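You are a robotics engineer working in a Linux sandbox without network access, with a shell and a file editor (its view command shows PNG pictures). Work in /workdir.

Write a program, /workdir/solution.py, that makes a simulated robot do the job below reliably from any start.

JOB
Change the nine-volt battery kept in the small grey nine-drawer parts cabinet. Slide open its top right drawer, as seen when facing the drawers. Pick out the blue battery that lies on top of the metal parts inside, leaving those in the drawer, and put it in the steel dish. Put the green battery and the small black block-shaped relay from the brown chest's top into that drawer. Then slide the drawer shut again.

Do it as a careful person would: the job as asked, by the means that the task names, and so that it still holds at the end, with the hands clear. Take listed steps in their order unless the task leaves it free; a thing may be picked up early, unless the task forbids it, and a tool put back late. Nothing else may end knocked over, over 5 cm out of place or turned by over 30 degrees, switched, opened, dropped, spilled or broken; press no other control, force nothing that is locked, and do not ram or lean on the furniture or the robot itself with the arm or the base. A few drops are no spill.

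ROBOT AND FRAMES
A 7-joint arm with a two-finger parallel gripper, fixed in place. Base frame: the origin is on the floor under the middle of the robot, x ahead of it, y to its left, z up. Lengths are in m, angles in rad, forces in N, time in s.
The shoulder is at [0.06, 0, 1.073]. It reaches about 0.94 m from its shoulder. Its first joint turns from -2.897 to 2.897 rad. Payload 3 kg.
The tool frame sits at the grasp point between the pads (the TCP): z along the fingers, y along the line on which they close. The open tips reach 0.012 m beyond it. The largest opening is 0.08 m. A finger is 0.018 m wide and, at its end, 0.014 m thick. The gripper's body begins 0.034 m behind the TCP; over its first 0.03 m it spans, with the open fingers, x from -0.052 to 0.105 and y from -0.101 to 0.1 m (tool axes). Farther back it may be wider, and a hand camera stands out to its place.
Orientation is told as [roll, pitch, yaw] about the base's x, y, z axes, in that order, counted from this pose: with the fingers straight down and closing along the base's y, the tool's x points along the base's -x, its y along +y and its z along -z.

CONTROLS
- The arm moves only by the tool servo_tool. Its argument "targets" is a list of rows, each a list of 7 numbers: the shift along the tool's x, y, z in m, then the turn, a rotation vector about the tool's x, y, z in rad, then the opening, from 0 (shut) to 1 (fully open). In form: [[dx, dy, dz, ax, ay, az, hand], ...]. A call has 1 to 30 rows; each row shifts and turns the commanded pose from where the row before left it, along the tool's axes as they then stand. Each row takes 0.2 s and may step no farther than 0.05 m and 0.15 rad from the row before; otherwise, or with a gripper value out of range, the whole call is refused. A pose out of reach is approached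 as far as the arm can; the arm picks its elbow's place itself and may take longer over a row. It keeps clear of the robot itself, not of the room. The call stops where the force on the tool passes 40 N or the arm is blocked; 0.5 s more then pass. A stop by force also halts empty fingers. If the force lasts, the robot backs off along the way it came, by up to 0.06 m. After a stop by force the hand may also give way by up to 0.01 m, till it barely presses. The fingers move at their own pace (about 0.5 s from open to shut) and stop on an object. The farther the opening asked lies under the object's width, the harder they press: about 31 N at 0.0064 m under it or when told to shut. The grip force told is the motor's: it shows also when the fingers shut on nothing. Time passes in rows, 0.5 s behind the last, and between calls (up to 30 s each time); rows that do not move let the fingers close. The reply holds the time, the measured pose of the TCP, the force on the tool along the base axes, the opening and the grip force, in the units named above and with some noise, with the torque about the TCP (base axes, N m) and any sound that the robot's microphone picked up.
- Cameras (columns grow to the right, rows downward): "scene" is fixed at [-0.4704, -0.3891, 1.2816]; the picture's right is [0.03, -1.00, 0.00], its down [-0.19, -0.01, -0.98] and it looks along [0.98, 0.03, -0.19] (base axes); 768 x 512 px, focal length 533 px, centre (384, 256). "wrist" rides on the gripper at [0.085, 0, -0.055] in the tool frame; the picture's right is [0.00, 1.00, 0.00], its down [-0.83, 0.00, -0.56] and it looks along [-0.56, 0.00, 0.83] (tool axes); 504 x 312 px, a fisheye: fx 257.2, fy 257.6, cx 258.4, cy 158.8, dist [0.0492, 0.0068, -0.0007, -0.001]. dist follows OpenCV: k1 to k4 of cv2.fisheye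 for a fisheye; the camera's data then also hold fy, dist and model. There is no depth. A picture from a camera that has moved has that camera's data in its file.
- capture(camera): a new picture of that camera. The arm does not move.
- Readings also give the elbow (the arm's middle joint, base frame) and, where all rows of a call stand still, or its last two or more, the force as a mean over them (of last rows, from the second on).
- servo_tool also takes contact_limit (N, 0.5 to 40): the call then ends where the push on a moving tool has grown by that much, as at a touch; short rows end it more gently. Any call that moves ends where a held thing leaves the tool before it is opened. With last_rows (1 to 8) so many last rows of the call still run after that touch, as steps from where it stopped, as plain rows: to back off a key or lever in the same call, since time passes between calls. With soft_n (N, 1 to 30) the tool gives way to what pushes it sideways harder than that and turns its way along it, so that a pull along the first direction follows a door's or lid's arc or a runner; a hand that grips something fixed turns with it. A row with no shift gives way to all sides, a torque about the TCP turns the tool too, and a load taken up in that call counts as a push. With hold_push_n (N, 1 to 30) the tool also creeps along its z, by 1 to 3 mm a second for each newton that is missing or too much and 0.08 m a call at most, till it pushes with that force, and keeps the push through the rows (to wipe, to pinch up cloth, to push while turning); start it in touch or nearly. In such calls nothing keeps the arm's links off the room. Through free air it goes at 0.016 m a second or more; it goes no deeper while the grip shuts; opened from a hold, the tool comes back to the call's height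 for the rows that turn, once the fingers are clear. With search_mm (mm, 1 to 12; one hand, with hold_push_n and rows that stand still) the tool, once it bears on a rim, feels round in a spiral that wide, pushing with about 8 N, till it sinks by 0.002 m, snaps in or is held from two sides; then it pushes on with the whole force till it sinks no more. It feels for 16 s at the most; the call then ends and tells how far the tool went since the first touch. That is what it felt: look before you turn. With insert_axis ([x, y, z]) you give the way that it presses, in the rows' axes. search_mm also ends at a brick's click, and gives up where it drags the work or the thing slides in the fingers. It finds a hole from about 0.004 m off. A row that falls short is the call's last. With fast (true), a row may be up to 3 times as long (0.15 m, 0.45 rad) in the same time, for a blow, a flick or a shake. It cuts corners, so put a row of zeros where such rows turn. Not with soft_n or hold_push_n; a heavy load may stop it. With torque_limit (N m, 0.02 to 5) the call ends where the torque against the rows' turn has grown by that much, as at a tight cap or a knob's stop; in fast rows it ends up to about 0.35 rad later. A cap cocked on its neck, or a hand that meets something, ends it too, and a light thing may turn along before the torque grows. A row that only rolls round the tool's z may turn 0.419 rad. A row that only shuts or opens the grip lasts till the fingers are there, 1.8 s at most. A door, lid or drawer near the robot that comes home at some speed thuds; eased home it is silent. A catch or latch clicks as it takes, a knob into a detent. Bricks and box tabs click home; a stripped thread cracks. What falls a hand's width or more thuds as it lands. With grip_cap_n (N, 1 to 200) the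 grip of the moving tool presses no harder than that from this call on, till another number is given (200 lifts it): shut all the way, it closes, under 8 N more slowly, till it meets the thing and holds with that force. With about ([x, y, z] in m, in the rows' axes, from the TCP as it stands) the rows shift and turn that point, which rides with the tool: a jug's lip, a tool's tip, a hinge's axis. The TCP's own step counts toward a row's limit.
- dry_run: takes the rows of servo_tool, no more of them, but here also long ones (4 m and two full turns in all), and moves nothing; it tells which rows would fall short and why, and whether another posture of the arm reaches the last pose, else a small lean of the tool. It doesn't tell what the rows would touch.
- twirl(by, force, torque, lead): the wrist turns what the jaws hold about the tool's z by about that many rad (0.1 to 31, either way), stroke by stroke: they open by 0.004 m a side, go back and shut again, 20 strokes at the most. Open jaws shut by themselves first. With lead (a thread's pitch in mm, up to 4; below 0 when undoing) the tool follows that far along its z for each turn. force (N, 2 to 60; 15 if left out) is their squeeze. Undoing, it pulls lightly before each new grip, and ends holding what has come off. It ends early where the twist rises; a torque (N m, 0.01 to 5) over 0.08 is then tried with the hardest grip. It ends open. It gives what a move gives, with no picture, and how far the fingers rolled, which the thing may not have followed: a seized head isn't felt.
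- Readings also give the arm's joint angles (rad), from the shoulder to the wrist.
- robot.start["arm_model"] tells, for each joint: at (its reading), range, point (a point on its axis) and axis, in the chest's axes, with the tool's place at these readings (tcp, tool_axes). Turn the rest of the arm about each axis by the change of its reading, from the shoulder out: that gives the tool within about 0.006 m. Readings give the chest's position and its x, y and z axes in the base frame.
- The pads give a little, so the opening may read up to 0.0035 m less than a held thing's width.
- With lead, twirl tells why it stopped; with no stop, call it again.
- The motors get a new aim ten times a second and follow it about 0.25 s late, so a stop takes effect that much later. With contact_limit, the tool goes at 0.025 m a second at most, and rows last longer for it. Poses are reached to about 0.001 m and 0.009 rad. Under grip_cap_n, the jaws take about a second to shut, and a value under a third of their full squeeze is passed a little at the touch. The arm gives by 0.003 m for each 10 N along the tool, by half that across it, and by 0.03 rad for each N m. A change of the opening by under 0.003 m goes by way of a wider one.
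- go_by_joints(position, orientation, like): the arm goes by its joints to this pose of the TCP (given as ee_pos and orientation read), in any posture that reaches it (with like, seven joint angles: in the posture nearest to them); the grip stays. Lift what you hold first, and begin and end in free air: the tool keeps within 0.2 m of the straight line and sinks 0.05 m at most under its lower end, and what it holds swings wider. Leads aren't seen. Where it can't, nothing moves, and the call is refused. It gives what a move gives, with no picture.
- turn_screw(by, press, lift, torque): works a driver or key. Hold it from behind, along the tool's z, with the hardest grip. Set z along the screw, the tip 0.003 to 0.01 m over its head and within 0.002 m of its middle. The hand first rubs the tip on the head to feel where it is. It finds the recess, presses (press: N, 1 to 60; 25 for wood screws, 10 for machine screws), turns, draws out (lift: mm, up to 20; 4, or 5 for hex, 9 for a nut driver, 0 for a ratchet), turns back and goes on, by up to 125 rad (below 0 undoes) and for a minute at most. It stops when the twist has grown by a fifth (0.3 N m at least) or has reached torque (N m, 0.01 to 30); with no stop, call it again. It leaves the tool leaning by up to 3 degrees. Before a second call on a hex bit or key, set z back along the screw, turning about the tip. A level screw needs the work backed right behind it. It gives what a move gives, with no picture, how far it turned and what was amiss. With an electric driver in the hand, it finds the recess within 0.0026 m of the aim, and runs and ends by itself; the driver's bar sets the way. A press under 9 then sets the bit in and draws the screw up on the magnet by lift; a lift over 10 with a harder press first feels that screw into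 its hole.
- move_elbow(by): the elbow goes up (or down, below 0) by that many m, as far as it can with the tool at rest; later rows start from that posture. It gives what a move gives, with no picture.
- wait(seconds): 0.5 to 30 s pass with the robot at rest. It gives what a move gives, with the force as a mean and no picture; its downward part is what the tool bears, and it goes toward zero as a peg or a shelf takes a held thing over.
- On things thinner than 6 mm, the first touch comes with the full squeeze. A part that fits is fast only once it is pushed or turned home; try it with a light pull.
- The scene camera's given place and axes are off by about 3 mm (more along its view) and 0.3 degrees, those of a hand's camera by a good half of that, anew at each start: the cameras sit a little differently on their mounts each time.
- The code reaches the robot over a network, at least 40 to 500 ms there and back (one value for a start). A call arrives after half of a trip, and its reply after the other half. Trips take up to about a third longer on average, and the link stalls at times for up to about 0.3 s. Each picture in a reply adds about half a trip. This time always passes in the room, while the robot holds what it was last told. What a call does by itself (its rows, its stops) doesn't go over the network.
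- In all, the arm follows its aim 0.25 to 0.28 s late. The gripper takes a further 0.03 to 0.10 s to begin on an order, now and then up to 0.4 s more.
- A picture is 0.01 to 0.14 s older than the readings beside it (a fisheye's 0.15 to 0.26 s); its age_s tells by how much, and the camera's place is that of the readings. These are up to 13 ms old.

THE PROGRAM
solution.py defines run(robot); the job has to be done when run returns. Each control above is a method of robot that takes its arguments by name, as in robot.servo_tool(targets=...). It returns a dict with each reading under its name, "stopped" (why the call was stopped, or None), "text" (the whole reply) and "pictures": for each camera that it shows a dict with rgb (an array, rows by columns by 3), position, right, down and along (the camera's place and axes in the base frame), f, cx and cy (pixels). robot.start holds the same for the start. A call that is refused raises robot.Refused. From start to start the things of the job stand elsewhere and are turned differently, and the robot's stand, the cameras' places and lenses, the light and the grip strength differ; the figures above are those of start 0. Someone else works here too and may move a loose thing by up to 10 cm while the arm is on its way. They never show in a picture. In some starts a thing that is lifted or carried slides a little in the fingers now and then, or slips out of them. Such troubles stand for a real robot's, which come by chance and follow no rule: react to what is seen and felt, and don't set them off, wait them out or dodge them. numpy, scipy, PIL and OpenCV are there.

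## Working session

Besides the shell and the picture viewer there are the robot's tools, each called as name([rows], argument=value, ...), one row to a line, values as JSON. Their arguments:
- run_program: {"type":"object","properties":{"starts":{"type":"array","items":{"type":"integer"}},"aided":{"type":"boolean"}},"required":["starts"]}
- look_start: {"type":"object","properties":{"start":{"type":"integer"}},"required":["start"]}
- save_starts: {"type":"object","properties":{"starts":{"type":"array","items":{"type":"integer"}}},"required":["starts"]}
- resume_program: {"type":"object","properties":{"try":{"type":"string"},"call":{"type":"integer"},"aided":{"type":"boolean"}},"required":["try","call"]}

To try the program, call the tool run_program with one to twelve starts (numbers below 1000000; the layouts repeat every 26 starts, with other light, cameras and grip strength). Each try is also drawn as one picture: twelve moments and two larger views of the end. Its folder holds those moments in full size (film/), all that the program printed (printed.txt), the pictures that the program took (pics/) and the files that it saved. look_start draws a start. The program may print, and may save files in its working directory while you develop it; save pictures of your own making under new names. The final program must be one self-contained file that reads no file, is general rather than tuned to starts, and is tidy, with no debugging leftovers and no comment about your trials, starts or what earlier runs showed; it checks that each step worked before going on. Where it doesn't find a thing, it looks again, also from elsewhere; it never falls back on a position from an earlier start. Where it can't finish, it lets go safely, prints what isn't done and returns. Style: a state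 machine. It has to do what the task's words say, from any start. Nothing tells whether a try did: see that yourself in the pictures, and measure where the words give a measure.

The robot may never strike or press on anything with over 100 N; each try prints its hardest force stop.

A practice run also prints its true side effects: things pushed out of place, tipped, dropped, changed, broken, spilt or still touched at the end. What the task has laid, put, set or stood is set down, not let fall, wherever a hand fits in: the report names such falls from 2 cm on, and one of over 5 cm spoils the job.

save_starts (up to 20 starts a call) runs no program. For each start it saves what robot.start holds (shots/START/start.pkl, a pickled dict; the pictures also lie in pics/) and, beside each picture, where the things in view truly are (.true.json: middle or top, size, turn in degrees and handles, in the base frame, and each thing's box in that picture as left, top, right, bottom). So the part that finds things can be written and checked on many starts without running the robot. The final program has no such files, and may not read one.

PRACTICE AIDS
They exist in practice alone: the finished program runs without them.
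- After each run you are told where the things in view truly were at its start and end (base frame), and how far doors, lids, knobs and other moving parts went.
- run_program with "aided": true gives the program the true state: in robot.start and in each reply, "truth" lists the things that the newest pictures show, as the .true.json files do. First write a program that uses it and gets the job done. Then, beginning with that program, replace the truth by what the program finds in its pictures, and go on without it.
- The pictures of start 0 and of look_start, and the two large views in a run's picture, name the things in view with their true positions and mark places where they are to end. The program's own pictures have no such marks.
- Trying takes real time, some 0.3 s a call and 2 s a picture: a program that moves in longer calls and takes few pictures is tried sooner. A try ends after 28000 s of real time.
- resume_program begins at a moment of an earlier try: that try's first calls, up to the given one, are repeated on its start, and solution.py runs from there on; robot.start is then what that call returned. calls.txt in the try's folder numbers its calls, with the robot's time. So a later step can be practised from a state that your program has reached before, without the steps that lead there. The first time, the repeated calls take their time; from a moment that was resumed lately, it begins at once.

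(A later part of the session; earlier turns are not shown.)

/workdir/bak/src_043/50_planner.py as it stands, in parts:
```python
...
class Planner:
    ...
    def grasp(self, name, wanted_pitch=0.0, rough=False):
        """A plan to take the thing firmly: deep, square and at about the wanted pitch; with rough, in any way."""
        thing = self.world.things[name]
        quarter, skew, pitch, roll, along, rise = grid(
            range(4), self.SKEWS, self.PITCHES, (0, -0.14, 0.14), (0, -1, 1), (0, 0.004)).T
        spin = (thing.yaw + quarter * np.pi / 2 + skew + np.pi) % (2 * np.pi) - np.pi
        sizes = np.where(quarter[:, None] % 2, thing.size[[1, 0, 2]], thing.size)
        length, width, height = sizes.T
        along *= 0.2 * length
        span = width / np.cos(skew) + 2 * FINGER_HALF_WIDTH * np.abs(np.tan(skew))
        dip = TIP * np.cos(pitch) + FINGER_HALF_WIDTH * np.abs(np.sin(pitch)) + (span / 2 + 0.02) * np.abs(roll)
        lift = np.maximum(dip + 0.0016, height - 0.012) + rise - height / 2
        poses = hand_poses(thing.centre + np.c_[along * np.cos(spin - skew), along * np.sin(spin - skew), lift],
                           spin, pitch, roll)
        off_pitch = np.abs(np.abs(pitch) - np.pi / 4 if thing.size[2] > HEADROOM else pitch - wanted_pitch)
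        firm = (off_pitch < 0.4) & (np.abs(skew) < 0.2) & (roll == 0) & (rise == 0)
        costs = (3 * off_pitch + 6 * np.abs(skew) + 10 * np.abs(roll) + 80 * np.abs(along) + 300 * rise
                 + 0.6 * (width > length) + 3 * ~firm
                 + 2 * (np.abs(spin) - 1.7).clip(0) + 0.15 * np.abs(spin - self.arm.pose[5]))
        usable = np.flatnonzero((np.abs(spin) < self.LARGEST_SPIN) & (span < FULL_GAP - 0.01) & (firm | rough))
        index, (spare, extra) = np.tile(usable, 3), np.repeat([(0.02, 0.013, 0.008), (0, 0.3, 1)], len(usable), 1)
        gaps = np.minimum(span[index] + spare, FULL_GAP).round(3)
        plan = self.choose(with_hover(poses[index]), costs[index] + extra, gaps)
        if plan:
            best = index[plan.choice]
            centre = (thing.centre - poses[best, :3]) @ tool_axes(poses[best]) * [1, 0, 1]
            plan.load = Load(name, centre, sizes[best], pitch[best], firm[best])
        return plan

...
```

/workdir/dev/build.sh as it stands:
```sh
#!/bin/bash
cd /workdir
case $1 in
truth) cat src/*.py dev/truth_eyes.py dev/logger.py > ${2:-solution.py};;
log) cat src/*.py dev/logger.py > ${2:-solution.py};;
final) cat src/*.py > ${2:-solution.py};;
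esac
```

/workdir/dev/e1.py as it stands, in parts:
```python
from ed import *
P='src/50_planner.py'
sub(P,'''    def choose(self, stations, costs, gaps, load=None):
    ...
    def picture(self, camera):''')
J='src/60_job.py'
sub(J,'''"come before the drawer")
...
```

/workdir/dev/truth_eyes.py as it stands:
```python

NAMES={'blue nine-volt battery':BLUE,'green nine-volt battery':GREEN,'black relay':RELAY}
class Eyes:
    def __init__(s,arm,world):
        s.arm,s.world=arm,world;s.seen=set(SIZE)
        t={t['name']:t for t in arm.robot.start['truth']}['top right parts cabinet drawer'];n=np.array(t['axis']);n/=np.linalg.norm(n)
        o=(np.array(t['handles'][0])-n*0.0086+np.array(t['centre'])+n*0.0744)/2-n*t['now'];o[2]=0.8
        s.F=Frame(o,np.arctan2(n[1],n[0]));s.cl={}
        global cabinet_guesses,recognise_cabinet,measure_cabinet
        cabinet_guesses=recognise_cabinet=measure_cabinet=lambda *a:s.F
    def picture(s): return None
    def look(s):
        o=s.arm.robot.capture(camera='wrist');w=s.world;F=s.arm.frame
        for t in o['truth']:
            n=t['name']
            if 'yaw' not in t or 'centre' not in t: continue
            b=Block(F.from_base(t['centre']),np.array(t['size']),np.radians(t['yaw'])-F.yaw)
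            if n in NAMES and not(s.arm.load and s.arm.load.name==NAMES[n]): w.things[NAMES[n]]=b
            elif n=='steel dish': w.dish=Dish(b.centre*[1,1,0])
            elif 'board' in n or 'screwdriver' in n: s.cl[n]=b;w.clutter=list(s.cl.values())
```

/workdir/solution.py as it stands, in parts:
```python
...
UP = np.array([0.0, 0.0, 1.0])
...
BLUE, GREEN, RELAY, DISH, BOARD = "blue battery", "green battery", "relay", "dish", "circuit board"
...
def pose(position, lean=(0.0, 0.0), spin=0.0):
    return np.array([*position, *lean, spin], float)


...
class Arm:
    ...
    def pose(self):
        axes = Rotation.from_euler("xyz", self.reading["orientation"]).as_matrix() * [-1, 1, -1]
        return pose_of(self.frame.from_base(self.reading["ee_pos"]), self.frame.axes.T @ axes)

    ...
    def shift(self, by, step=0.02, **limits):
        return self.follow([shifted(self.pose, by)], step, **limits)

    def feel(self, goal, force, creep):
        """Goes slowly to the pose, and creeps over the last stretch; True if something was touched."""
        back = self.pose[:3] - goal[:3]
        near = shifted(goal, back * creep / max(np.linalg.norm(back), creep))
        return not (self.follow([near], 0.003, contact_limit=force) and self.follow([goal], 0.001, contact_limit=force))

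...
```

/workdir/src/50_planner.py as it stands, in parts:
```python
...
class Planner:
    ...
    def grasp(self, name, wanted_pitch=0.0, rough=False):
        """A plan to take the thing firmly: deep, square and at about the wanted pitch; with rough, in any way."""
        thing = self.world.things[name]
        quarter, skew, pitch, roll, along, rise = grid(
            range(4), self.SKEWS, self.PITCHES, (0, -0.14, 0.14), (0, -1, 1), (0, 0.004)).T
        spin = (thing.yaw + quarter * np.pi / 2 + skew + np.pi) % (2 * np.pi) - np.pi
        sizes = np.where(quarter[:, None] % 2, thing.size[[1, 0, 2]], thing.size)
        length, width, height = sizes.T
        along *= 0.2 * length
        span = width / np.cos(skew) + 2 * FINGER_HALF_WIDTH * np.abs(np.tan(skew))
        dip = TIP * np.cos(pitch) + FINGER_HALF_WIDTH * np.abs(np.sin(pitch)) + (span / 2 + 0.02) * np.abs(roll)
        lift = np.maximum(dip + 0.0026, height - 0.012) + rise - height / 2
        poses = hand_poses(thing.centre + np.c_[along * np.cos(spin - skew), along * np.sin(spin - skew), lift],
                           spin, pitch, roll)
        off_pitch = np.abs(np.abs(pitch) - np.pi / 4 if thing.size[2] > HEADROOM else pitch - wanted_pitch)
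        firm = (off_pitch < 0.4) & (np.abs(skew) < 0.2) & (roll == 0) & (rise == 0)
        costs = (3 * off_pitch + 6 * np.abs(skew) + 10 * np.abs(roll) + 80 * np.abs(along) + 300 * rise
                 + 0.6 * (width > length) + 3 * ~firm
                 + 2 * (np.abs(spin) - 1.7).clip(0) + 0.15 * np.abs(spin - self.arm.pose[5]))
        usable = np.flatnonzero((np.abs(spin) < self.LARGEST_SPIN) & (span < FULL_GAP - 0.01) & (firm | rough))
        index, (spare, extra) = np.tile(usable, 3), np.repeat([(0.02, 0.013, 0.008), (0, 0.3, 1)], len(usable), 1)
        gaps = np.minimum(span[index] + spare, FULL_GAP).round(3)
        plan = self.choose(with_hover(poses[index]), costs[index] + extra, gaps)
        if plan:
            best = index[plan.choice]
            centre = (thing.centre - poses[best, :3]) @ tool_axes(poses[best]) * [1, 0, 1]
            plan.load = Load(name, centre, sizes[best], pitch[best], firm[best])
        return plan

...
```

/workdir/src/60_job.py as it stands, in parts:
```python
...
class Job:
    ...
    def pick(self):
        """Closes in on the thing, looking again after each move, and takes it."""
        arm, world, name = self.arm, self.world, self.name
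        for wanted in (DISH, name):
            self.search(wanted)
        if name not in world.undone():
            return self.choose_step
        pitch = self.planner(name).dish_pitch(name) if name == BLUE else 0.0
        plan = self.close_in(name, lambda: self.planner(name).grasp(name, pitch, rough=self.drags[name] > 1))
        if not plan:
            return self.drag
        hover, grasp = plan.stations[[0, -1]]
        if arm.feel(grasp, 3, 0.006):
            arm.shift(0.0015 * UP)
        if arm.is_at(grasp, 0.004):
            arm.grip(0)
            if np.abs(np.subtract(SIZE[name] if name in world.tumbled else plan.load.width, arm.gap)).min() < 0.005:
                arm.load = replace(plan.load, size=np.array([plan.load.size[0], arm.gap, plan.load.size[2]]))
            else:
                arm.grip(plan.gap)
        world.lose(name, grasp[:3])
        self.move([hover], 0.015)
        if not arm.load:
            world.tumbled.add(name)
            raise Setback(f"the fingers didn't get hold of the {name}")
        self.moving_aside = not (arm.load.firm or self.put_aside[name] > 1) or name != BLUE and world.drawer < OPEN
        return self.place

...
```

View /workdir/dev/m2.png

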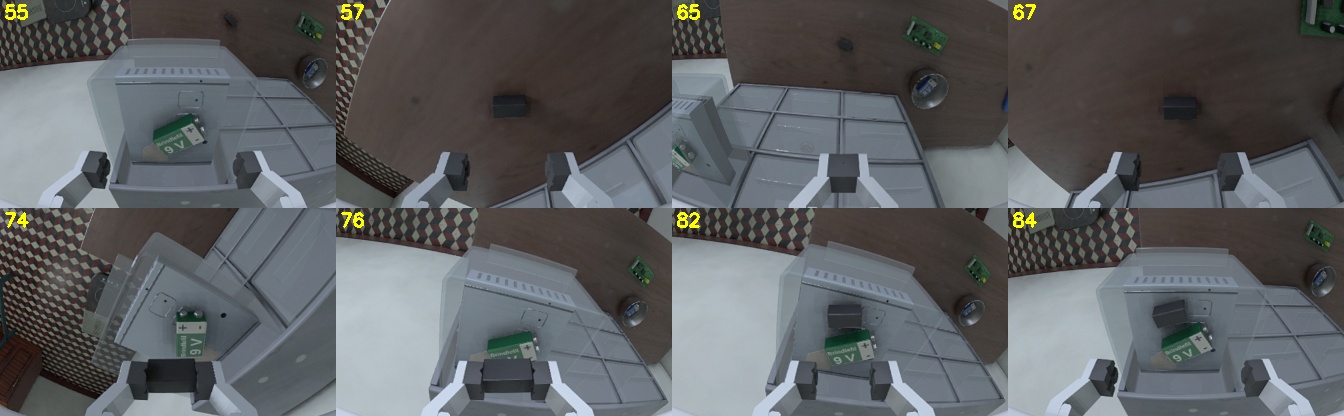

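resume_program(try="043_start425", call=43)

```text
start 425: the program ran to its end; ended at 89 s after 0 calls; force stops 0; side effects: none; picture: runs/048_start425/film.png
truly, at the start (base frame, m): top right parts cabinet drawer middle [0.696, 0.414, 1.032], slid to 0.0 (shut 0.0, open 0.125); blue nine-volt battery middle [0.683, 0.4, 1.067], turned -135.0 degrees; steel dish middle [0.348, 0.601, 0.82], turned -72.0 degrees; green nine-volt battery middle [0.472, 0.36, 0.808], turned -5.0 degrees; black relay middle [0.422, 0.272, 0.808], turned -66.0 degrees
truly, at the end (base frame, m): top right parts cabinet drawer middle [0.609, 0.327, 1.032], slid to 0.1228 (shut 0.0, open 0.125); green nine-volt battery middle [0.472, 0.36, 0.808], turned -5.0 degrees; black relay middle [0.422, 0.272, 0.808], turned -66.0 degrees; bottom middle parts cabinet drawer middle [0.605, 0.506, 0.838], slid to 0.0 (shut 0.0, open 0.125); small green circuit board middle [0.283, 0.509, 0.806], turned -60.0 degrees; middle middle parts cabinet drawer middle [0.605, 0.506, 0.935], slid to 0.0 (shut 0.0, open 0.125); yellow film capacitor middle [0.697, 0.415, 0.819], turned -125.0 degrees; bottom right parts cabinet drawer middle [0.696, 0.414, 0.838], slid to 0.0 (shut 0.0, open 0.125); bottom left parts cabinet drawer middle [0.513, 0.597, 0.838], slid to 0.0 (shut 0.0, open 0.125); finned heat sink middle [0.61, 0.327, 1.021], turned -135.0 degrees; middle right parts cabinet drawer middle [0.696, 0.414, 0.935], slid to 0.0 (shut 0.0, open 0.125); aluminium power unit middle [0.61, 0.327, 1.047], turned -45.0 degrees; top brown chest drawer middle [0.307, 0.533, 0.642], slid to 0.0 (shut 0.0, open 0.343); top middle parts cabinet drawer middle [0.605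, 0.506, 1.032], slid to 0.0 (shut 0.0, open 0.125); top left parts cabinet drawer middle [0.513, 0.597, 1.032], slid to 0.0 (shut 0.0, open 0.125)
truly, parts that move: top right parts cabinet drawer slides from 0 (shut) to 125 (open) mm: 0 at the start, 0 to 122.8 on the way, 122.8 at the end; top middle parts cabinet drawer slides from 0 (shut) to 125 (open) mm: 0 at the start, 0 to 0 on the way, 0 at the end; top left parts cabinet drawer slides from 0 (shut) to 125 (open) mm: 0 at the start, 0 to 0 on the way, 0 at the end; middle middle parts cabinet drawer slides from 0 (shut) to 125 (open) mm: 0 at the start, 0 to 0 on the way, 0 at the end; middle right parts cabinet drawer slides from 0 (shut) to 125 (open) mm: 0 at the start, 0 to 0 on the way, 0 at the end; middle left parts cabinet drawer slides from 0 (shut) to 125 (open) mm: 0 at the start, 0 to 0 on the way, 0 at the end; bottom right parts cabinet drawer slides from 0 (shut) to 125 (open) mm: 0 at the start, 0 to 0 on the way, 0 at the end; bottom middle parts cabinet drawer slides from 0 (shut) to 125 (open) mm: 0 at the start, 0 to 0 on the way, 0 at the end
['clock: 89.3', 'ee_pos: [0.4668, 0.3611, 0.8124]', 'orientation: [0.0, 0.003, -0.159]', 'wrist_force: [-0.7, -0.5, -0.1]', 'finger_gap: 0.0465', 'gripper_force: 0.0']
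```

```bash
cd /workdir && dev/build.sh final && cd dev && python slips.py | cut -c1-130
```

```text
2049 tcp [0.149 0.008 0.331] z [-0.346  0.002 -0.94 ]
s/008_start1 relay [ 0.21  -0.004  0.125] -> (array([-0.034,  0.008]), np.float64(0.01))
/008_start17 blue  [ 0.145 -0.18   0.33 ] -> (array([-0.037,  0.076]), np.float64(0.01))
/010_start36 blue  [ 0.149 -0.19   0.204] -> (array([ 0.007, -0.001]), np.float64(0.01))
/010_start41 green [0.085 0.001 0.333] -> (array([ 0.062, -0.261]), np.float64(0.01))
/012_start61 green [ 0.153 -0.192  0.332] -> (array([-0.004,  0.003]), np.float64(0.01))
/012_start61 green [ 0.045 -0.033  0.329] -> (array([ 0.015, -0.056]), np.float64(0.01))
018_start123 relay [0.21  0.    0.309] -> (array([-0.,  0.]), np.float64(0.01))
018_start123 relay [0.209 0.003 0.28 ] -> (array([-0.003,  0.006]), np.float64(0.01))
018_start200 relay [ 0.212 -0.     0.212] -> (array([-0.01 , -0.001]), np.float64(0.01))
```

```bash
cd /workdir && cp -r src bak/src_047 && python - <<'E'
def sub(f,a,b):
    s=open(f).read();assert s.count(a)==1,(f,a,s.count(a));open(f,'w').write(s.replace(a,b))
sub('src/50_planner.py','dip + 0.0026','dip + 0.0016')
sub('src/50_planner.py','+ 0.6 * (width > length) + 3 * ~firm','+ (2.5 if name == BLUE else 0.6) * (width > length) + 3 * ~firm')
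sub('src/60_job.py','''        if arm.feel(grasp, 3, 0.006):
            arm.shift(0.0015 * UP)
''','''        if arm.feel(grasp, 3, 0.006) or arm.pose[2] < grasp[2] - 0.0005:  # the closing fingers must not scrape
            arm.shift(0.0012 * UP)
''')
E
dev/build.sh final && md5sum solution.py && awk 'length>120' solution.py | wc -l; cd dev; (python mock.py 0 13 y > /tmp/m1.txt 2>&1 & python mock.py 13 26 z > /tmp/m2.txt 2>&1; wait); cat /tmp/m1.txt /tmp/m2.txt | cut -d' ' -f2 | sort | uniq -c
```

```text
58107b5605115743e488f87bea46c5ca  solution.py
0
     26 Done.
```

run_program(starts=[440,441,442,443,444,445,446,447,448,449,450,451])

```text
start 440: the program ran to its end; ended at 226 s after 95 calls; force stops 0; side effects: none; picture: runs/049_start440/film.png
truly, at the start (base frame, m): top right parts cabinet drawer middle [0.785, -0.199, 1.032], slid to -0.0 (shut 0.0, open 0.125); blue nine-volt battery middle [0.766, -0.191, 1.067], turned 180.0 degrees; steel dish middle [0.512, -0.025, 0.82], turned 149.0 degrees; green nine-volt battery middle [0.517, -0.18, 0.808], turned -159.0 degrees; top right parts cabinet drawer inside top [0.787, -0.199, 1.006], turned -90.0 degrees; black relay middle [0.631, -0.237, 0.808], turned -162.0 degrees
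truly, at the end (base frame, m): top right parts cabinet drawer middle [0.785, -0.199, 1.032], slid to -0.0 (shut 0.0, open 0.125); blue nine-volt battery middle [0.509, -0.025, 0.812], turned -179.0 degrees; steel dish middle [0.512, -0.025, 0.82], turned 149.0 degrees; top right parts cabinet drawer inside top [0.787, -0.199, 1.006], turned -90.0 degrees; black relay middle [0.748, -0.21, 1.066], turned -179.0 degrees; small green circuit board middle [0.56, 0.16, 0.806], turned -105.0 degrees; middle left parts cabinet drawer middle [0.785, 0.059, 0.935], slid to 0.0 (shut 0.0, open 0.125); top left parts cabinet drawer middle [0.785, 0.059, 1.032], slid to 0.0 (shut 0.0, open 0.125); middle middle parts cabinet drawer middle [0.785, -0.07, 0.935], slid to 0.0 (shut 0.0, open 0.125); green ring choke middle [0.786, -0.07, 0.915], turned -160.0 degrees; top middle parts cabinet drawer middle [0.785, -0.07, 1.032], slid to 0.0 (shut 0.0, open 0.125); bottom left parts cabinet drawer middle [0.785, 0.059, 0.838], slid to 0.0 (shut 0.0, open 0.125); black electrolytic capacitor middle [0.786, 0.059, 0.827], turned 180.0 degrees; bottom middle parts cabinet drawer middle [0.785, -0.07, 0.838], slid to 0.0 (shut 0.0, open 0.125); finned heat sink middle [0.785, -0.191, 1.021], turned -180.0 degrees; middle right parts cabinet drawer middle [0.785, -0.199, 0.935], slid to 0.0 (shut 0.0, open 0.125)
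truly, parts that move: top right parts cabinet drawer slides from 0 (shut) to 125 (open) mm: -0 at the start, -0 to 122.7 on the way, -0 at the end; top middle parts cabinet drawer slides from 0 (shut) to 125 (open) mm: 0 at the start, 0 to 0 on the way, 0 at the end; top left parts cabinet drawer slides from 0 (shut) to 125 (open) mm: 0 at the start, 0 to 0 on the way, 0 at the end; middle middle parts cabinet drawer slides from 0 (shut) to 125 (open) mm: 0 at the start, 0 to 0 on the way, 0 at the end; middle right parts cabinet drawer slides from 0 (shut) to 125 (open) mm: 0 at the start, 0 to 0 on the way, 0 at the end; middle left parts cabinet drawer slides from 0 (shut) to 125 (open) mm: 0 at the start, 0 to 0 on the way, 0 at the end; bottom right parts cabinet drawer slides from 0 (shut) to 125 (open) mm: 0 at the start, 0 to 0 on the way, 0 at the end; bottom middle parts cabinet drawer slides from 0 (shut) to 125 (open) mm: 0 at the start, 0 to 0 on the way, 0 at the end
Done.

start 441: the program ran to its end; ended at 184 s after 82 calls; force stops 0; side effects: none; picture: runs/049_start441/film.png
truly, at the start (base frame, m): top right parts cabinet drawer middle [0.051, -0.835, 1.032], slid to 0.0 (shut 0.0, open 0.125); blue nine-volt battery middle [0.05, -0.816, 1.067], turned 90.0 degrees; steel dish middle [0.121, -0.678, 0.82], turned -39.0 degrees; green nine-volt battery middle [0.295, -0.514, 0.808], turned -28.0 degrees; top right parts cabinet drawer inside top [0.051, -0.836, 1.006], turned 180.0 degrees; black relay middle [0.228, -0.689, 0.808], turned 165.0 degrees
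truly, at the end (base frame, m): top right parts cabinet drawer middle [0.051, -0.835, 1.032], slid to -0.0 (shut 0.0, open 0.125); blue nine-volt battery middle [0.126, -0.679, 0.812], turned 62.0 degrees; steel dish middle [0.125, -0.679, 0.82], turned -39.0 degrees; black relay middle [0.044, -0.799, 1.066], turned 180.0 degrees; middle right parts cabinet drawer middle [0.051, -0.835, 0.935], slid to 0.0 (shut 0.0, open 0.125); finned heat sink middle [0.05, -0.835, 1.021], turned 90.0 degrees; aluminium power unit middle [0.05, -0.835, 1.047], turned 180.0 degrees; middle middle parts cabinet drawer middle [0.18, -0.835, 0.935], slid to 0.0 (shut 0.0, open 0.125); green ring choke middle [0.18, -0.836, 0.915], turned 110.0 degrees; top middle parts cabinet drawer middle [0.18, -0.835, 1.032], slid to 0.0 (shut 0.0, open 0.125); bottom right parts cabinet drawer middle [0.051, -0.835, 0.838], slid to 0.0 (shut 0.0, open 0.125); yellow film capacitor middle [0.051, -0.837, 0.819], turned 100.0 degrees; bottom middle parts cabinet drawer middle [0.18, -0.835, 0.838], slid to 0.0 (shut 0.0, open 0.125); middle left parts cabinet drawer middle [0.309, -0.835, 0.935], slid to 0.0 (shut 0.0, open 0.125); small green circuit board middle [0.41, -0.61, 0.806], turned 165.0 degrees; blue electrolytic capacitor middle [0.309, -0.836, 1.019], turned 120.0 degrees
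truly, parts that move: top right parts cabinet drawer slides from 0 (shut) to 125 (open) mm: 0 at the start, 0 to 122.7 on the way, -0 at the end; top middle parts cabinet drawer slides from 0 (shut) to 125 (open) mm: 0 at the start, 0 to 0 on the way, 0 at the end; top left parts cabinet drawer slides from 0 (shut) to 125 (open) mm: 0 at the start, 0 to 0 on the way, 0 at the end; middle middle parts cabinet drawer slides from 0 (shut) to 125 (open) mm: 0 at the start, 0 to 0 on the way, 0 at the end; middle right parts cabinet drawer slides from 0 (shut) to 125 (open) mm: 0 at the start, 0 to 0 on the way, 0 at the end; middle left parts cabinet drawer slides from 0 (shut) to 125 (open) mm: 0 at the start, 0 to 0 on the way, 0 at the end; bottom right parts cabinet drawer slides from 0 (shut) to 125 (open) mm: 0 at the start, 0 to 0 on the way, 0 at the end; bottom middle parts cabinet drawer slides from 0 (shut) to 125 (open) mm: 0 at the start, 0 to 0 on the way, 0 at the end
Setback: the arm has no way to put the blue battery down.
Done.

start 442: the program ran to its end; ended at 280 s after 124 calls; force stops 0; side effects: none; picture: runs/049_start442/film.png
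truly, at the start (base frame, m): top right parts cabinet drawer middle [0.414, -0.696, 1.032], slid to 0.0 (shut 0.0, open 0.125); blue nine-volt battery middle [0.4, -0.683, 1.067], turned 135.0 degrees; steel dish middle [0.62, -0.322, 0.82], turned 33.0 degrees; green nine-volt battery middle [0.31, -0.557, 0.808], turned -71.0 degrees; top right parts cabinet drawer inside top [0.415, -0.697, 1.006], turned -135.0 degrees; black relay middle [0.327, -0.306, 0.808], turned 44.0 degrees
truly, at the end (base frame, m): top right parts cabinet drawer middle [0.414, -0.696, 1.032], slid to -0.0 (shut 0.0, open 0.125); blue nine-volt battery middle [0.618, -0.319, 0.812], turned 135.0 degrees; steel dish middle [0.62, -0.322, 0.82], turned 33.0 degrees; green nine-volt battery middle [0.43, -0.702, 1.067], turned -45.0 degrees; top right parts cabinet drawer inside top [0.415, -0.697, 1.006], turned -135.0 degrees; black relay middle [0.384, -0.679, 1.065], turned -135.0 degrees; small green circuit board middle [0.509, -0.283, 0.806], turned -150.0 degrees; middle left parts cabinet drawer middle [0.597, -0.513, 0.935], slid to 0.0 (shut 0.0, open 0.125); blue electrolytic capacitor middle [0.598, -0.514, 1.019], turned 165.0 degrees; top left parts cabinet drawer middle [0.597, -0.513, 1.032], slid to 0.0 (shut 0.0, open 0.125); blue screwdriver middle [0.792, -0.085, 0.812], turned 150.0 degrees; bottom left parts cabinet drawer middle [0.597, -0.513, 0.838], slid to 0.0 (shut 0.0, open 0.125); black electrolytic capacitor middle [0.598, -0.514, 0.827], turned 135.0 degrees; top brown chest drawer middle [0.533, -0.307, 0.642], slid to 0.0 (shut 0.0, open 0.343); middle middle parts cabinet drawer middle [0.506, -0.605, 0.935], slid to 0.0 (shut 0.0, open 0.125);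 green ring choke middle [0.507, -0.606, 0.915], turned 155.0 degrees
truly, parts that move: top right parts cabinet drawer slides from 0 (shut) to 125 (open) mm: 0 at the start, 0 to 121.6 on the way, -0 at the end; top middle parts cabinet drawer slides from 0 (shut) to 125 (open) mm: 0 at the start, 0 to 0 on the way, 0 at the end; top left parts cabinet drawer slides from 0 (shut) to 125 (open) mm: 0 at the start, 0 to 0 on the way, 0 at the end; middle middle parts cabinet drawer slides from 0 (shut) to 125 (open) mm: 0 at the start, 0 to 0 on the way, 0 at the end; middle right parts cabinet drawer slides from 0 (shut) to 125 (open) mm: 0 at the start, 0 to 0 on the way, 0 at the end; middle left parts cabinet drawer slides from 0 (shut) to 125 (open) mm: 0 at the start, 0 to 0 on the way, 0 at the end; bottom right parts cabinet drawer slides from 0 (shut) to 125 (open) mm: 0 at the start, 0 to 0 on the way, 0 at the end; bottom middle parts cabinet drawer slides from 0 (shut) to 125 (open) mm: 0 at the start, 0 to 0 on the way, 0 at the end
The green battery slipped out of the fingers.
The green battery slipped out of the fingers.
The relay slipped out of the fingers.
Done.

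start 443: the program ran to its end; ended at 204 s after 95 calls; force stops 0; side effects: none; picture: runs/049_start443/film.png
truly, at the start (base frame, m): top right parts cabinet drawer middle [0.413, 0.697, 1.032], slid to 0.0 (shut 0.0, open 0.125); blue nine-volt battery middle [0.4, 0.683, 1.067], turned -135.0 degrees; steel dish middle [0.078, 0.598, 0.82], turned -43.0 degrees; green nine-volt battery middle [0.182, 0.524, 0.808], turned 111.0 degrees; black relay middle [0.281, 0.566, 0.808], turned 65.0 degrees
truly, at the end (base frame, m): blue nine-volt battery middle [0.076, 0.594, 0.812], turned -135.0 degrees; steel dish middle [0.079, 0.597, 0.82], turned -43.0 degrees; small green circuit board middle [0.0, 0.792, 0.806], turned -60.0 degrees; middle left parts cabinet drawer middle [0.23, 0.88, 0.935], slid to 0.0 (shut 0.0, open 0.125); blue electrolytic capacitor middle [0.231, 0.881, 1.019], turned -105.0 degrees; top left parts cabinet drawer middle [0.23, 0.88, 1.032], slid to 0.0 (shut 0.0, open 0.125); middle middle parts cabinet drawer middle [0.322, 0.789, 0.935], slid to 0.0 (shut 0.0, open 0.125); green ring choke middle [0.323, 0.79, 0.915], turned -115.0 degrees; top middle parts cabinet drawer middle [0.322, 0.789, 1.032], slid to 0.0 (shut 0.0, open 0.125); bottom left parts cabinet drawer middle [0.23, 0.88, 0.838], slid to 0.0 (shut 0.0, open 0.125); black electrolytic capacitor middle [0.231, 0.881, 0.827], turned -135.0 degrees; bottom middle parts cabinet drawer middle [0.322, 0.789, 0.838], slid to 0.0 (shut 0.0, open 0.125); middle right parts cabinet drawer middle [0.413, 0.697, 0.935], slid to 0.0 (shut 0.0, open 0.125); top brown chest drawer middle [0.024, 0.816, 0.642], slid to 0.0 (shut 0.0, open 0.343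); bottom right parts cabinet drawer middle [0.413, 0.697, 0.838], slid to 0.0 (shut 0.0, open 0.125)
truly, parts that move: top right parts cabinet drawer slides from 0 (shut) to 125 (open) mm: 0 at the start, 0 to 121.4 on the way, -0 at the end; top middle parts cabinet drawer slides from 0 (shut) to 125 (open) mm: 0 at the start, 0 to 0 on the way, 0 at the end; top left parts cabinet drawer slides from 0 (shut) to 125 (open) mm: 0 at the start, 0 to 0 on the way, 0 at the end; middle middle parts cabinet drawer slides from 0 (shut) to 125 (open) mm: 0 at the start, 0 to 0 on the way, 0 at the end; middle right parts cabinet drawer slides from 0 (shut) to 125 (open) mm: 0 at the start, 0 to 0 on the way, 0 at the end; middle left parts cabinet drawer slides from 0 (shut) to 125 (open) mm: 0 at the start, 0 to 0 on the way, 0 at the end; bottom right parts cabinet drawer slides from 0 (shut) to 125 (open) mm: 0 at the start, 0 to 0 on the way, 0 at the end; bottom middle parts cabinet drawer slides from 0 (shut) to 125 (open) mm: 0 at the start, 0 to 0 on the way, 0 at the end
Done.

start 444: the program ran to its end; ended at 210 s after 96 calls; force stops 0; side effects: none; picture: runs/049_start444/film.png
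truly, at the start (base frame, m): top right parts cabinet drawer middle [0.835, -0.149, 1.032], slid to 0.0 (shut 0.0, open 0.125); blue nine-volt battery middle [0.816, -0.15, 1.067], turned 180.0 degrees; steel dish middle [0.544, 0.059, 0.82], turned -140.0 degrees; green nine-volt battery middle [0.547, -0.12, 0.808], turned 121.0 degrees; top right parts cabinet drawer inside top [0.836, -0.149, 1.006], turned -90.0 degrees; black relay middle [0.712, -0.154, 0.808], turned -149.0 degrees
truly, at the end (base frame, m): top right parts cabinet drawer middle [0.835, -0.149, 1.032], slid to -0.0 (shut 0.0, open 0.125); blue nine-volt battery middle [0.539, 0.059, 0.812], turned -180.0 degrees; steel dish middle [0.544, 0.059, 0.82], turned -140.0 degrees; green nine-volt battery middle [0.847, -0.151, 1.067], turned 90.0 degrees; top right parts cabinet drawer inside top [0.837, -0.149, 1.006], turned -90.0 degrees; black relay middle [0.801, -0.158, 1.066], turned -89.0 degrees; small green circuit board middle [0.61, 0.21, 0.806], turned -105.0 degrees; middle left parts cabinet drawer middle [0.835, 0.109, 0.935], slid to 0.0 (shut 0.0, open 0.125); blue electrolytic capacitor middle [0.836, 0.109, 1.019], turned -150.0 degrees; top left parts cabinet drawer middle [0.835, 0.109, 1.032], slid to 0.0 (shut 0.0, open 0.125); middle middle parts cabinet drawer middle [0.835, -0.02, 0.935], slid to 0.0 (shut 0.0, open 0.125); green ring choke middle [0.836, -0.02, 0.915], turned -160.0 degrees; top middle parts cabinet drawer middle [0.835, -0.02, 1.032], slid to 0.0 (shut 0.0, open 0.125); bottom left parts cabinet drawer middle [0.835, 0.109, 0.838], slid to 0.0 (shut 0.0, open 0.125); black electrolytic capacitor middle [0.836, 0.109, 0.827], turned 180.0 degrees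; bottom middle parts cabinet drawer middle [0.835, -0.02, 0.838], slid to 0.0 (shut 0.0, open 0.125)
truly, parts that move: top right parts cabinet drawer slides from 0 (shut) to 125 (open) mm: 0 at the start, 0 to 122.3 on the way, -0 at the end; top middle parts cabinet drawer slides from 0 (shut) to 125 (open) mm: 0 at the start, 0 to 0 on the way, 0 at the end; top left parts cabinet drawer slides from 0 (shut) to 125 (open) mm: 0 at the start, 0 to 0 on the way, 0 at the end; middle middle parts cabinet drawer slides from 0 (shut) to 125 (open) mm: 0 at the start, 0 to 0 on the way, 0 at the end; middle right parts cabinet drawer slides from 0 (shut) to 125 (open) mm: 0 at the start, 0 to 0 on the way, 0 at the end; middle left parts cabinet drawer slides from 0 (shut) to 125 (open) mm: 0 at the start, 0 to 0 on the way, 0 at the end; bottom right parts cabinet drawer slides from 0 (shut) to 125 (open) mm: 0 at the start, 0 to 0 on the way, 0 at the end; bottom middle parts cabinet drawer slides from 0 (shut) to 125 (open) mm: 0 at the start, 0 to 0 on the way, 0 at the end
Done.

start 445: the program ran to its end; ended at 209 s after 96 calls; force stops 0; side effects: none; picture: runs/049_start445/film.png
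truly, at the start (base frame, m): top right parts cabinet drawer middle [0.414, -0.696, 1.032], slid to 0.0 (shut 0.0, open 0.125); blue nine-volt battery middle [0.4, -0.683, 1.067], turned 135.0 degrees; steel dish middle [0.429, -0.476, 0.82], turned -59.0 degrees; green nine-volt battery middle [0.285, -0.373, 0.808], turned -158.0 degrees; black relay middle [0.246, -0.61, 0.808], turned -172.0 degrees
truly, at the end (base frame, m): top right parts cabinet drawer middle [0.414, -0.696, 1.032], slid to -0.0 (shut 0.0, open 0.125); blue nine-volt battery middle [0.428, -0.475, 0.812], turned 135.0 degrees; steel dish middle [0.429, -0.476, 0.82], turned -59.0 degrees; green nine-volt battery middle [0.427, -0.696, 1.067], turned 135.0 degrees; black relay middle [0.384, -0.674, 1.066], turned 135.0 degrees; middle middle parts cabinet drawer middle [0.506, -0.605, 0.935], slid to 0.0 (shut 0.0, open 0.125); green ring choke middle [0.507, -0.606, 0.915], turned 155.0 degrees; top middle parts cabinet drawer middle [0.506, -0.605, 1.032], slid to 0.0 (shut 0.0, open 0.125); middle left parts cabinet drawer middle [0.597, -0.513, 0.935], slid to 0.0 (shut 0.0, open 0.125); bottom middle parts cabinet drawer middle [0.506, -0.605, 0.838], slid to 0.0 (shut 0.0, open 0.125); bottom left parts cabinet drawer middle [0.597, -0.513, 0.838], slid to 0.0 (shut 0.0, open 0.125); black electrolytic capacitor middle [0.598, -0.514, 0.827], turned 135.0 degrees; small green circuit board middle [0.509, -0.283, 0.806], turned -150.0 degrees; middle right parts cabinet drawer middle [0.414, -0.696, 0.935], slid to 0.0 (shut 0.0, open 0.125); finned heat sink middle [0.414, -0.696, 1.021], turned 135.0 degrees; aluminium power unit middle [0.414, -0.696, 1.047], turned -135.0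 degrees
truly, parts that move: top right parts cabinet drawer slides from 0 (shut) to 125 (open) mm: 0 at the start, 0 to 122.2 on the way, -0 at the end; top middle parts cabinet drawer slides from 0 (shut) to 125 (open) mm: 0 at the start, 0 to 0 on the way, 0 at the end; top left parts cabinet drawer slides from 0 (shut) to 125 (open) mm: 0 at the start, 0 to 0 on the way, 0 at the end; middle middle parts cabinet drawer slides from 0 (shut) to 125 (open) mm: 0 at the start, 0 to 0 on the way, 0 at the end; middle right parts cabinet drawer slides from 0 (shut) to 125 (open) mm: 0 at the start, 0 to 0 on the way, 0 at the end; middle left parts cabinet drawer slides from 0 (shut) to 125 (open) mm: 0 at the start, 0 to 0 on the way, 0 at the end; bottom right parts cabinet drawer slides from 0 (shut) to 125 (open) mm: 0 at the start, 0 to 0 on the way, 0 at the end; bottom middle parts cabinet drawer slides from 0 (shut) to 125 (open) mm: 0 at the start, 0 to 0 on the way, 0 at the end
Done.

start 446: the program ran to its end; ended at 183 s after 90 calls; force stops 0; side effects: none; picture: runs/049_start446/film.png
truly, at the start (base frame, m): top right parts cabinet drawer middle [0.414, -0.696, 1.032], slid to 0.0 (shut 0.0, open 0.125); blue nine-volt battery middle [0.4, -0.683, 1.067], turned 135.0 degrees; steel dish middle [0.356, -0.328, 0.82], turned -158.0 degrees; green nine-volt battery middle [0.407, -0.431, 0.808], turned -131.0 degrees; black relay middle [0.346, -0.484, 0.808], turned 32.0 degrees
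truly, at the end (base frame, m): top right parts cabinet drawer middle [0.414, -0.696, 1.032], slid to -0.0 (shut 0.0, open 0.125); blue nine-volt battery middle [0.354, -0.323, 0.812], turned 136.0 degrees; steel dish middle [0.357, -0.328, 0.82], turned -158.0 degrees; green nine-volt battery middle [0.423, -0.704, 1.067], turned -135.0 degrees; black relay middle [0.383, -0.674, 1.066], turned 45.0 degrees; small green circuit board middle [0.509, -0.283, 0.806], turned -150.0 degrees; middle left parts cabinet drawer middle [0.597, -0.513, 0.935], slid to 0.0 (shut 0.0, open 0.125); top left parts cabinet drawer middle [0.597, -0.513, 1.032], slid to 0.0 (shut 0.0, open 0.125); middle middle parts cabinet drawer middle [0.506, -0.605, 0.935], slid to 0.0 (shut 0.0, open 0.125); top middle parts cabinet drawer middle [0.506, -0.605, 1.032], slid to 0.0 (shut 0.0, open 0.125); green ring choke middle [0.507, -0.606, 0.915], turned 155.0 degrees; bottom left parts cabinet drawer middle [0.597, -0.513, 0.838], slid to 0.0 (shut 0.0, open 0.125); black electrolytic capacitor middle [0.598, -0.514, 0.827], turned 135.0 degrees; bottom middle parts cabinet drawer middle [0.506, -0.605, 0.838], slid to 0.0 (shut 0.0, open 0.125); middle right parts cabinet drawer middle [0.414, -0.696, 0.935], slid to 0.0 (shut 0.0, open 0.125); finned heat sink middle [0.414, -0.696, 1.021], turned 135.0 degrees
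truly, parts that move: top right parts cabinet drawer slides from 0 (shut) to 125 (open) mm: 0 at the start, 0 to 121.8 on the way, -0 at the end; top middle parts cabinet drawer slides from 0 (shut) to 125 (open) mm: 0 at the start, 0 to 0 on the way, 0 at the end; top left parts cabinet drawer slides from 0 (shut) to 125 (open) mm: 0 at the start, 0 to 0 on the way, 0 at the end; middle middle parts cabinet drawer slides from 0 (shut) to 125 (open) mm: 0 at the start, 0 to 0 on the way, 0 at the end; middle left parts cabinet drawer slides from 0 (shut) to 125 (open) mm: 0 at the start, 0 to 0 on the way, 0 at the end; middle right parts cabinet drawer slides from 0 (shut) to 125 (open) mm: 0 at the start, 0 to 0 on the way, 0 at the end; bottom right parts cabinet drawer slides from 0 (shut) to 125 (open) mm: 0 at the start, 0 to 0 on the way, 0 at the end; bottom middle parts cabinet drawer slides from 0 (shut) to 125 (open) mm: 0 at the start, 0 to 0 on the way, 0 at the end
Done.

start 447: the program ran to its end; ended at 210 s after 98 calls; force stops 0; side effects: none; picture: runs/049_start447/film.png
truly, at the start (base frame, m): top right parts cabinet drawer middle [0.484, 0.697, 1.032], slid to 0.0 (shut 0.0, open 0.125); blue nine-volt battery middle [0.478, 0.69, 1.067], turned -135.0 degrees; steel dish middle [0.233, 0.603, 0.82], turned 25.0 degrees; green nine-volt battery middle [0.334, 0.661, 0.808], turned -60.0 degrees; black relay middle [0.265, 0.49, 0.808], turned 159.0 degrees
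truly, at the end (base frame, m): top right parts cabinet drawer middle [0.484, 0.697, 1.032], slid to -0.0 (shut 0.0, open 0.125); blue nine-volt battery middle [0.231, 0.597, 0.812], turned -150.0 degrees; steel dish middle [0.234, 0.601, 0.82], turned 26.0 degrees; black relay middle [0.463, 0.667, 1.066], turned -135.0 degrees; middle right parts cabinet drawer middle [0.484, 0.697, 0.935], slid to 0.0 (shut 0.0, open 0.125); middle middle parts cabinet drawer middle [0.392, 0.789, 0.935], slid to 0.0 (shut 0.0, open 0.125); finned heat sink middle [0.491, 0.704, 1.021], turned -135.0 degrees; green ring choke middle [0.393, 0.79, 0.915], turned -115.0 degrees; top middle parts cabinet drawer middle [0.392, 0.789, 1.032], slid to 0.0 (shut 0.0, open 0.125); aluminium power unit middle [0.491, 0.704, 1.047], turned -45.0 degrees; bottom right parts cabinet drawer middle [0.484, 0.697, 0.838], slid to 0.0 (shut 0.0, open 0.125); bottom middle parts cabinet drawer middle [0.392, 0.789, 0.838], slid to 0.0 (shut 0.0, open 0.125); yellow film capacitor middle [0.485, 0.698, 0.819], turned -125.0 degrees; small green circuit board middle [0.071, 0.792, 0.806], turned -60.0 degrees; middle left parts cabinet drawer middle [0.301, 0.88, 0.935], slid to 0.0 (shut 0.0, open 0.125); blue electrolytic capacitor middle [0.302, 0.881, 1.019], turned -105.0 degrees
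truly, parts that move: top right parts cabinet drawer slides from 0 (shut) to 125 (open) mm: 0 at the start, 0 to 124.3 on the way, -0 at the end; top middle parts cabinet drawer slides from 0 (shut) to 125 (open) mm: 0 at the start, 0 to 0 on the way, 0 at the end; top left parts cabinet drawer slides from 0 (shut) to 125 (open) mm: 0 at the start, 0 to 0 on the way, 0 at the end; middle middle parts cabinet drawer slides from 0 (shut) to 125 (open) mm: 0 at the start, 0 to 0 on the way, 0 at the end; middle right parts cabinet drawer slides from 0 (shut) to 125 (open) mm: 0 at the start, 0 to 0 on the way, 0 at the end; middle left parts cabinet drawer slides from 0 (shut) to 125 (open) mm: 0 at the start, 0 to 0 on the way, 0 at the end; bottom right parts cabinet drawer slides from 0 (shut) to 125 (open) mm: 0 at the start, 0 to 0 on the way, 0 at the end; bottom middle parts cabinet drawer slides from 0 (shut) to 125 (open) mm: 0 at the start, 0 to 0 on the way, 0 at the end
Done.

start 448: the program ran to its end; ended at 263 s after 118 calls; force stops 0; side effects: none; picture: runs/049_start448/film.png
truly, at the start (base frame, m): top right parts cabinet drawer middle [0.099, 0.785, 1.032], slid to 0.0 (shut 0.0, open 0.125); blue nine-volt battery middle [0.1, 0.773, 1.067], turned -90.0 degrees; steel dish middle [0.1, 0.491, 0.82], turned 28.0 degrees; green nine-volt battery middle [0.172, 0.605, 0.808], turned -20.0 degrees; top right parts cabinet drawer inside top [0.099, 0.786, 1.006], turned 0.0 degrees; black relay middle [0.058, 0.62, 0.808], turned 92.0 degrees
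truly, at the end (base frame, m): top right parts cabinet drawer middle [0.099, 0.785, 1.032], slid to -0.0 (shut 0.0, open 0.125); blue nine-volt battery middle [0.103, 0.486, 0.812], turned -90.0 degrees; steel dish middle [0.101, 0.491, 0.82], turned 29.0 degrees; black relay middle [0.107, 0.752, 1.066], turned 90.0 degrees; middle right parts cabinet drawer middle [0.099, 0.785, 0.935], slid to 0.0 (shut 0.0, open 0.125); finned heat sink middle [0.1, 0.791, 1.021], turned -90.0 degrees; middle middle parts cabinet drawer middle [-0.03, 0.785, 0.935], slid to 0.0 (shut 0.0, open 0.125); aluminium power unit middle [0.1, 0.791, 1.047], turned 0.0 degrees; top middle parts cabinet drawer middle [-0.03, 0.785, 1.032], slid to 0.0 (shut 0.0, open 0.125); green ring choke middle [-0.03, 0.787, 0.915], turned -70.0 degrees; bottom right parts cabinet drawer middle [0.099, 0.785, 0.838], slid to 0.0 (shut 0.0, open 0.125); bottom middle parts cabinet drawer middle [-0.03, 0.785, 0.838], slid to 0.0 (shut 0.0, open 0.125); yellow film capacitor middle [0.099, 0.786, 0.819], turned -80.0 degrees; middle left parts cabinet drawer middle [-0.159, 0.785, 0.935], slid to 0.0 (shut 0.0, open 0.125); small green circuit board middle [-0.26, 0.56, 0.806], turned -15.0 degrees; top left parts cabinet drawer middle [-0.159, 0.785, 1.032], slid to 0.0 (shut 0.0, open 0.125)
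truly, parts that move: top right parts cabinet drawer slides from 0 (shut) to 125 (open) mm: 0 at the start, 0 to 124.8 on the way, -0 at the end; top middle parts cabinet drawer slides from 0 (shut) to 125 (open) mm: 0 at the start, 0 to 0 on the way, 0 at the end; top left parts cabinet drawer slides from 0 (shut) to 125 (open) mm: 0 at the start, 0 to 0 on the way, 0 at the end; middle middle parts cabinet drawer slides from 0 (shut) to 125 (open) mm: 0 at the start, 0 to 0 on the way, 0 at the end; middle right parts cabinet drawer slides from 0 (shut) to 125 (open) mm: 0 at the start, 0 to 0 on the way, 0 at the end; middle left parts cabinet drawer slides from 0 (shut) to 125 (open) mm: 0 at the start, 0 to 0 on the way, 0 at the end; bottom right parts cabinet drawer slides from 0 (shut) to 125 (open) mm: 0 at the start, 0 to 0 on the way, 0 at the end; bottom middle parts cabinet drawer slides from 0 (shut) to 125 (open) mm: 0 at the start, 0 to 0 on the way, 0 at the end
Done.

start 449: the program ran to its end; ended at 177 s after 81 calls; force stops 0; side effects: none; picture: runs/049_start449/film.png
truly, at the start (base frame, m): top right parts cabinet drawer middle [0.343, -0.767, 1.032], slid to 0.0 (shut 0.0, open 0.125); blue nine-volt battery middle [0.325, -0.759, 1.067], turned 135.0 degrees; steel dish middle [0.266, -0.605, 0.82], turned 57.0 degrees; green nine-volt battery middle [0.378, -0.437, 0.808], turned -122.0 degrees; black relay middle [0.126, -0.549, 0.808], turned -135.0 degrees; top left parts cabinet drawer middle [0.526, -0.584, 1.032], slid to 0.0 (shut 0.0, open 0.125); top middle parts cabinet drawer middle [0.435, -0.675, 1.032], slid to 0.0 (shut 0.0, open 0.125); blue electrolytic capacitor middle [0.527, -0.585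, 1.019], turned 165.0 degrees; aluminium power unit middle [0.338, -0.772, 1.047], turned -135.0 degrees; finned heat sink middle [0.338, -0.772, 1.021], turned 135.0 degrees
truly, at the end (base frame, m): top right parts cabinet drawer middle [0.343, -0.767, 1.032], slid to -0.0 (shut 0.0, open 0.125); blue nine-volt battery middle [0.266, -0.604, 0.812], turned 136.0 degrees; steel dish middle [0.266, -0.603, 0.82], turned 56.0 degrees; green nine-volt battery middle [0.361, -0.772, 1.067], turned -45.0 degrees; black relay middle [0.313, -0.746, 1.066], turned 136.0 degrees; middle right parts cabinet drawer middle [0.343, -0.767, 0.935], slid to 0.0 (shut 0.0, open 0.125); finned heat sink middle [0.338, -0.772, 1.021], turned 135.0 degrees; aluminium power unit middle [0.338, -0.772, 1.047], turned -135.0 degrees; middle middle parts cabinet drawer middle [0.435, -0.675, 0.935], slid to 0.0 (shut 0.0, open 0.125); top middle parts cabinet drawer middle [0.435, -0.675, 1.032], slid to 0.0 (shut 0.0, open 0.125); green ring choke middle [0.436, -0.676, 0.915], turned 155.0 degrees; bottom right parts cabinet drawer middle [0.343, -0.767, 0.838], slid to 0.0 (shut 0.0, open 0.125); bottom middle parts cabinet drawer middle [0.435, -0.675, 0.838], slid to 0.0 (shut 0.0, open 0.125); yellow film capacitor middle [0.344, -0.768, 0.819], turned 145.0 degrees; small green circuit board middle [0.438, -0.354, 0.806], turned -150.0 degrees; middle left parts cabinet drawer middle [0.526, -0.584, 0.935], slid to 0.0 (shut 0.0, open 0.125)
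truly, parts that move: top right parts cabinet drawer slides from 0 (shut) to 125 (open) mm: 0 at the start, 0 to 121.7 on the way, -0 at the end; top left parts cabinet drawer slides from 0 (shut) to 125 (open) mm: 0 at the start, 0 to 0 on the way, 0 at the end; top middle parts cabinet drawer slides from 0 (shut) to 125 (open) mm: 0 at the start, 0 to 0 on the way, 0 at the end; middle middle parts cabinet drawer slides from 0 (shut) to 125 (open) mm: 0 at the start, 0 to 0 on the way, 0 at the end; middle right parts cabinet drawer slides from 0 (shut) to 125 (open) mm: 0 at the start, 0 to 0 on the way, 0 at the end; middle left parts cabinet drawer slides from 0 (shut) to 125 (open) mm: 0 at the start, 0 to 0 on the way, 0 at the end; bottom right parts cabinet drawer slides from 0 (shut) to 125 (open) mm: 0 at the start, 0 to 0 on the way, 0 at the end; bottom middle parts cabinet drawer slides from 0 (shut) to 125 (open) mm: 0 at the start, 0 to 0 on the way, 0 at the end
Done.

start 450: the program ran to its end; ended at 271 s after 114 calls; force stops 0; side effects: none; picture: runs/049_start450/film.png
truly, at the start (base frame, m): top right parts cabinet drawer middle [0.413, 0.485, 1.032], slid to 0.0 (shut 0.0, open 0.125); steel dish middle [0.071, 0.688, 0.82], turned -73.0 degrees; green nine-volt battery middle [0.23, 0.444, 0.808], turned 94.0 degrees; black relay middle [0.205, 0.496, 0.808], turned -74.0 degrees; top left parts cabinet drawer middle [0.23, 0.668, 1.032], slid to 0.0 (shut 0.0, open 0.125); top middle parts cabinet drawer middle [0.322, 0.576, 1.032], slid to 0.0 (shut 0.0, open 0.125)
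truly, at the end (base frame, m): top right parts cabinet drawer middle [0.413, 0.485, 1.032], slid to -0.0 (shut 0.0, open 0.125); blue nine-volt battery middle [0.068, 0.688, 0.812], turned -165.0 degrees; steel dish middle [0.071, 0.689, 0.82], turned -73.0 degrees; small green circuit board middle [0.0, 0.58, 0.806], turned -60.0 degrees; middle left parts cabinet drawer middle [0.23, 0.668, 0.935], slid to 0.0 (shut 0.0, open 0.125); top left parts cabinet drawer middle [0.23, 0.668, 1.032], slid to 0.0 (shut 0.0, open 0.125); bottom left parts cabinet drawer middle [0.23, 0.668, 0.838], slid to 0.0 (shut 0.0, open 0.125); black electrolytic capacitor middle [0.231, 0.669, 0.827], turned -135.0 degrees; middle middle parts cabinet drawer middle [0.322, 0.576, 0.935], slid to 0.0 (shut 0.0, open 0.125); top middle parts cabinet drawer middle [0.322, 0.576, 1.032], slid to 0.0 (shut 0.0, open 0.125); bottom middle parts cabinet drawer middle [0.322, 0.576, 0.838], slid to 0.0 (shut 0.0, open 0.125); top brown chest drawer middle [0.024, 0.604, 0.642], slid to 0.0 (shut 0.0, open 0.343); middle right parts cabinet drawer middle [0.413, 0.485, 0.935], slid to 0.0 (shut 0.0, open 0.125); bottom right parts cabinet drawer middle [0.413, 0.485, 0.838], slid to 0.0 (shut 0.0, open 0.125); blue screwdriver middle [-0.198, 0.863, 0.812], turned -120.0 degrees
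truly, parts that move: top right parts cabinet drawer slides from 0 (shut) to 125 (open) mm: 0 at the start, 0 to 124.4 on the way, -0 at the end; top left parts cabinet drawer slides from 0 (shut) to 125 (open) mm: 0 at the start, 0 to 0 on the way, 0 at the end; top middle parts cabinet drawer slides from 0 (shut) to 125 (open) mm: 0 at the start, 0 to 0 on the way, 0 at the end; middle middle parts cabinet drawer slides from 0 (shut) to 125 (open) mm: 0 at the start, 0 to 0 on the way, 0 at the end; middle right parts cabinet drawer slides from 0 (shut) to 125 (open) mm: 0 at the start, 0 to 0 on the way, 0 at the end; middle left parts cabinet drawer slides from 0 (shut) to 125 (open) mm: 0 at the start, 0 to 0 on the way, 0 at the end; bottom right parts cabinet drawer slides from 0 (shut) to 125 (open) mm: 0 at the start, 0 to 0 on the way, 0 at the end; bottom middle parts cabinet drawer slides from 0 (shut) to 125 (open) mm: 0 at the start, 0 to 0 on the way, 0 at the end
Done.

start 451: the program ran to its end; ended at 220 s after 101 calls; force stops 0; side effects: none; picture: runs/049_start451/film.png
truly, at the start (base frame, m): top right parts cabinet drawer middle [0.696, 0.414, 1.032], slid to 0.0 (shut 0.0, open 0.125); blue nine-volt battery middle [0.683, 0.401, 1.067], turned -135.0 degrees; steel dish middle [0.348, 0.601, 0.82], turned -72.0 degrees; green nine-volt battery middle [0.472, 0.36, 0.808], turned -5.0 degrees; black relay middle [0.422, 0.272, 0.808], turned -66.0 degrees
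truly, at the end (base frame, m): top right parts cabinet drawer middle [0.696, 0.414, 1.032], slid to -0.0 (shut 0.0, open 0.125); blue nine-volt battery middle [0.343, 0.603, 0.812], turned -165.0 degrees; steel dish middle [0.347, 0.602, 0.82], turned -72.0 degrees; green nine-volt battery middle [0.7, 0.429, 1.067], turned 45.0 degrees; black relay middle [0.678, 0.384, 1.066], turned -135.0 degrees; small green circuit board middle [0.283, 0.509, 0.806], turned -60.0 degrees; middle left parts cabinet drawer middle [0.513, 0.597, 0.935], slid to 0.0 (shut 0.0, open 0.125); top left parts cabinet drawer middle [0.513, 0.597, 1.032], slid to 0.0 (shut 0.0, open 0.125); bottom left parts cabinet drawer middle [0.513, 0.597, 0.838], slid to 0.0 (shut 0.0, open 0.125); black electrolytic capacitor middle [0.514, 0.598, 0.827], turned -135.0 degrees; middle middle parts cabinet drawer middle [0.605, 0.506, 0.935], slid to 0.0 (shut 0.0, open 0.125); top middle parts cabinet drawer middle [0.605, 0.506, 1.032], slid to 0.0 (shut 0.0, open 0.125); bottom middle parts cabinet drawer middle [0.605, 0.506, 0.838], slid to 0.0 (shut 0.0, open 0.125); top brown chest drawer middle [0.307, 0.533, 0.642], slid to 0.0 (shut 0.0, open 0.343); middle right parts cabinet drawer middle [0.696, 0.414, 0.935], slid to 0.0 (shut 0.0, open 0.125); finned heat sink middle [0.696, 0.414, 1.021], turned -135.0 degrees
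truly, parts that move: top right parts cabinet drawer slides from 0 (shut) to 125 (open) mm: 0 at the start, 0 to 124.6 on the way, -0 at the end; top middle parts cabinet drawer slides from 0 (shut) to 125 (open) mm: 0 at the start, 0 to 0 on the way, 0 at the end; top left parts cabinet drawer slides from 0 (shut) to 125 (open) mm: 0 at the start, 0 to 0 on the way, 0 at the end; middle middle parts cabinet drawer slides from 0 (shut) to 125 (open) mm: 0 at the start, 0 to 0 on the way, 0 at the end; middle left parts cabinet drawer slides from 0 (shut) to 125 (open) mm: 0 at the start, 0 to 0 on the way, 0 at the end; middle right parts cabinet drawer slides from 0 (shut) to 125 (open) mm: 0 at the start, 0 to 0 on the way, 0 at the end; bottom right parts cabinet drawer slides from 0 (shut) to 125 (open) mm: 0 at the start, 0 to 0 on the way, 0 at the end; bottom middle parts cabinet drawer slides from 0 (shut) to 125 (open) mm: 0 at the start, 0 to 0 on the way, 0 at the end
The green battery slipped out of the fingers.
The relay slipped out of the fingers.
Done.
```

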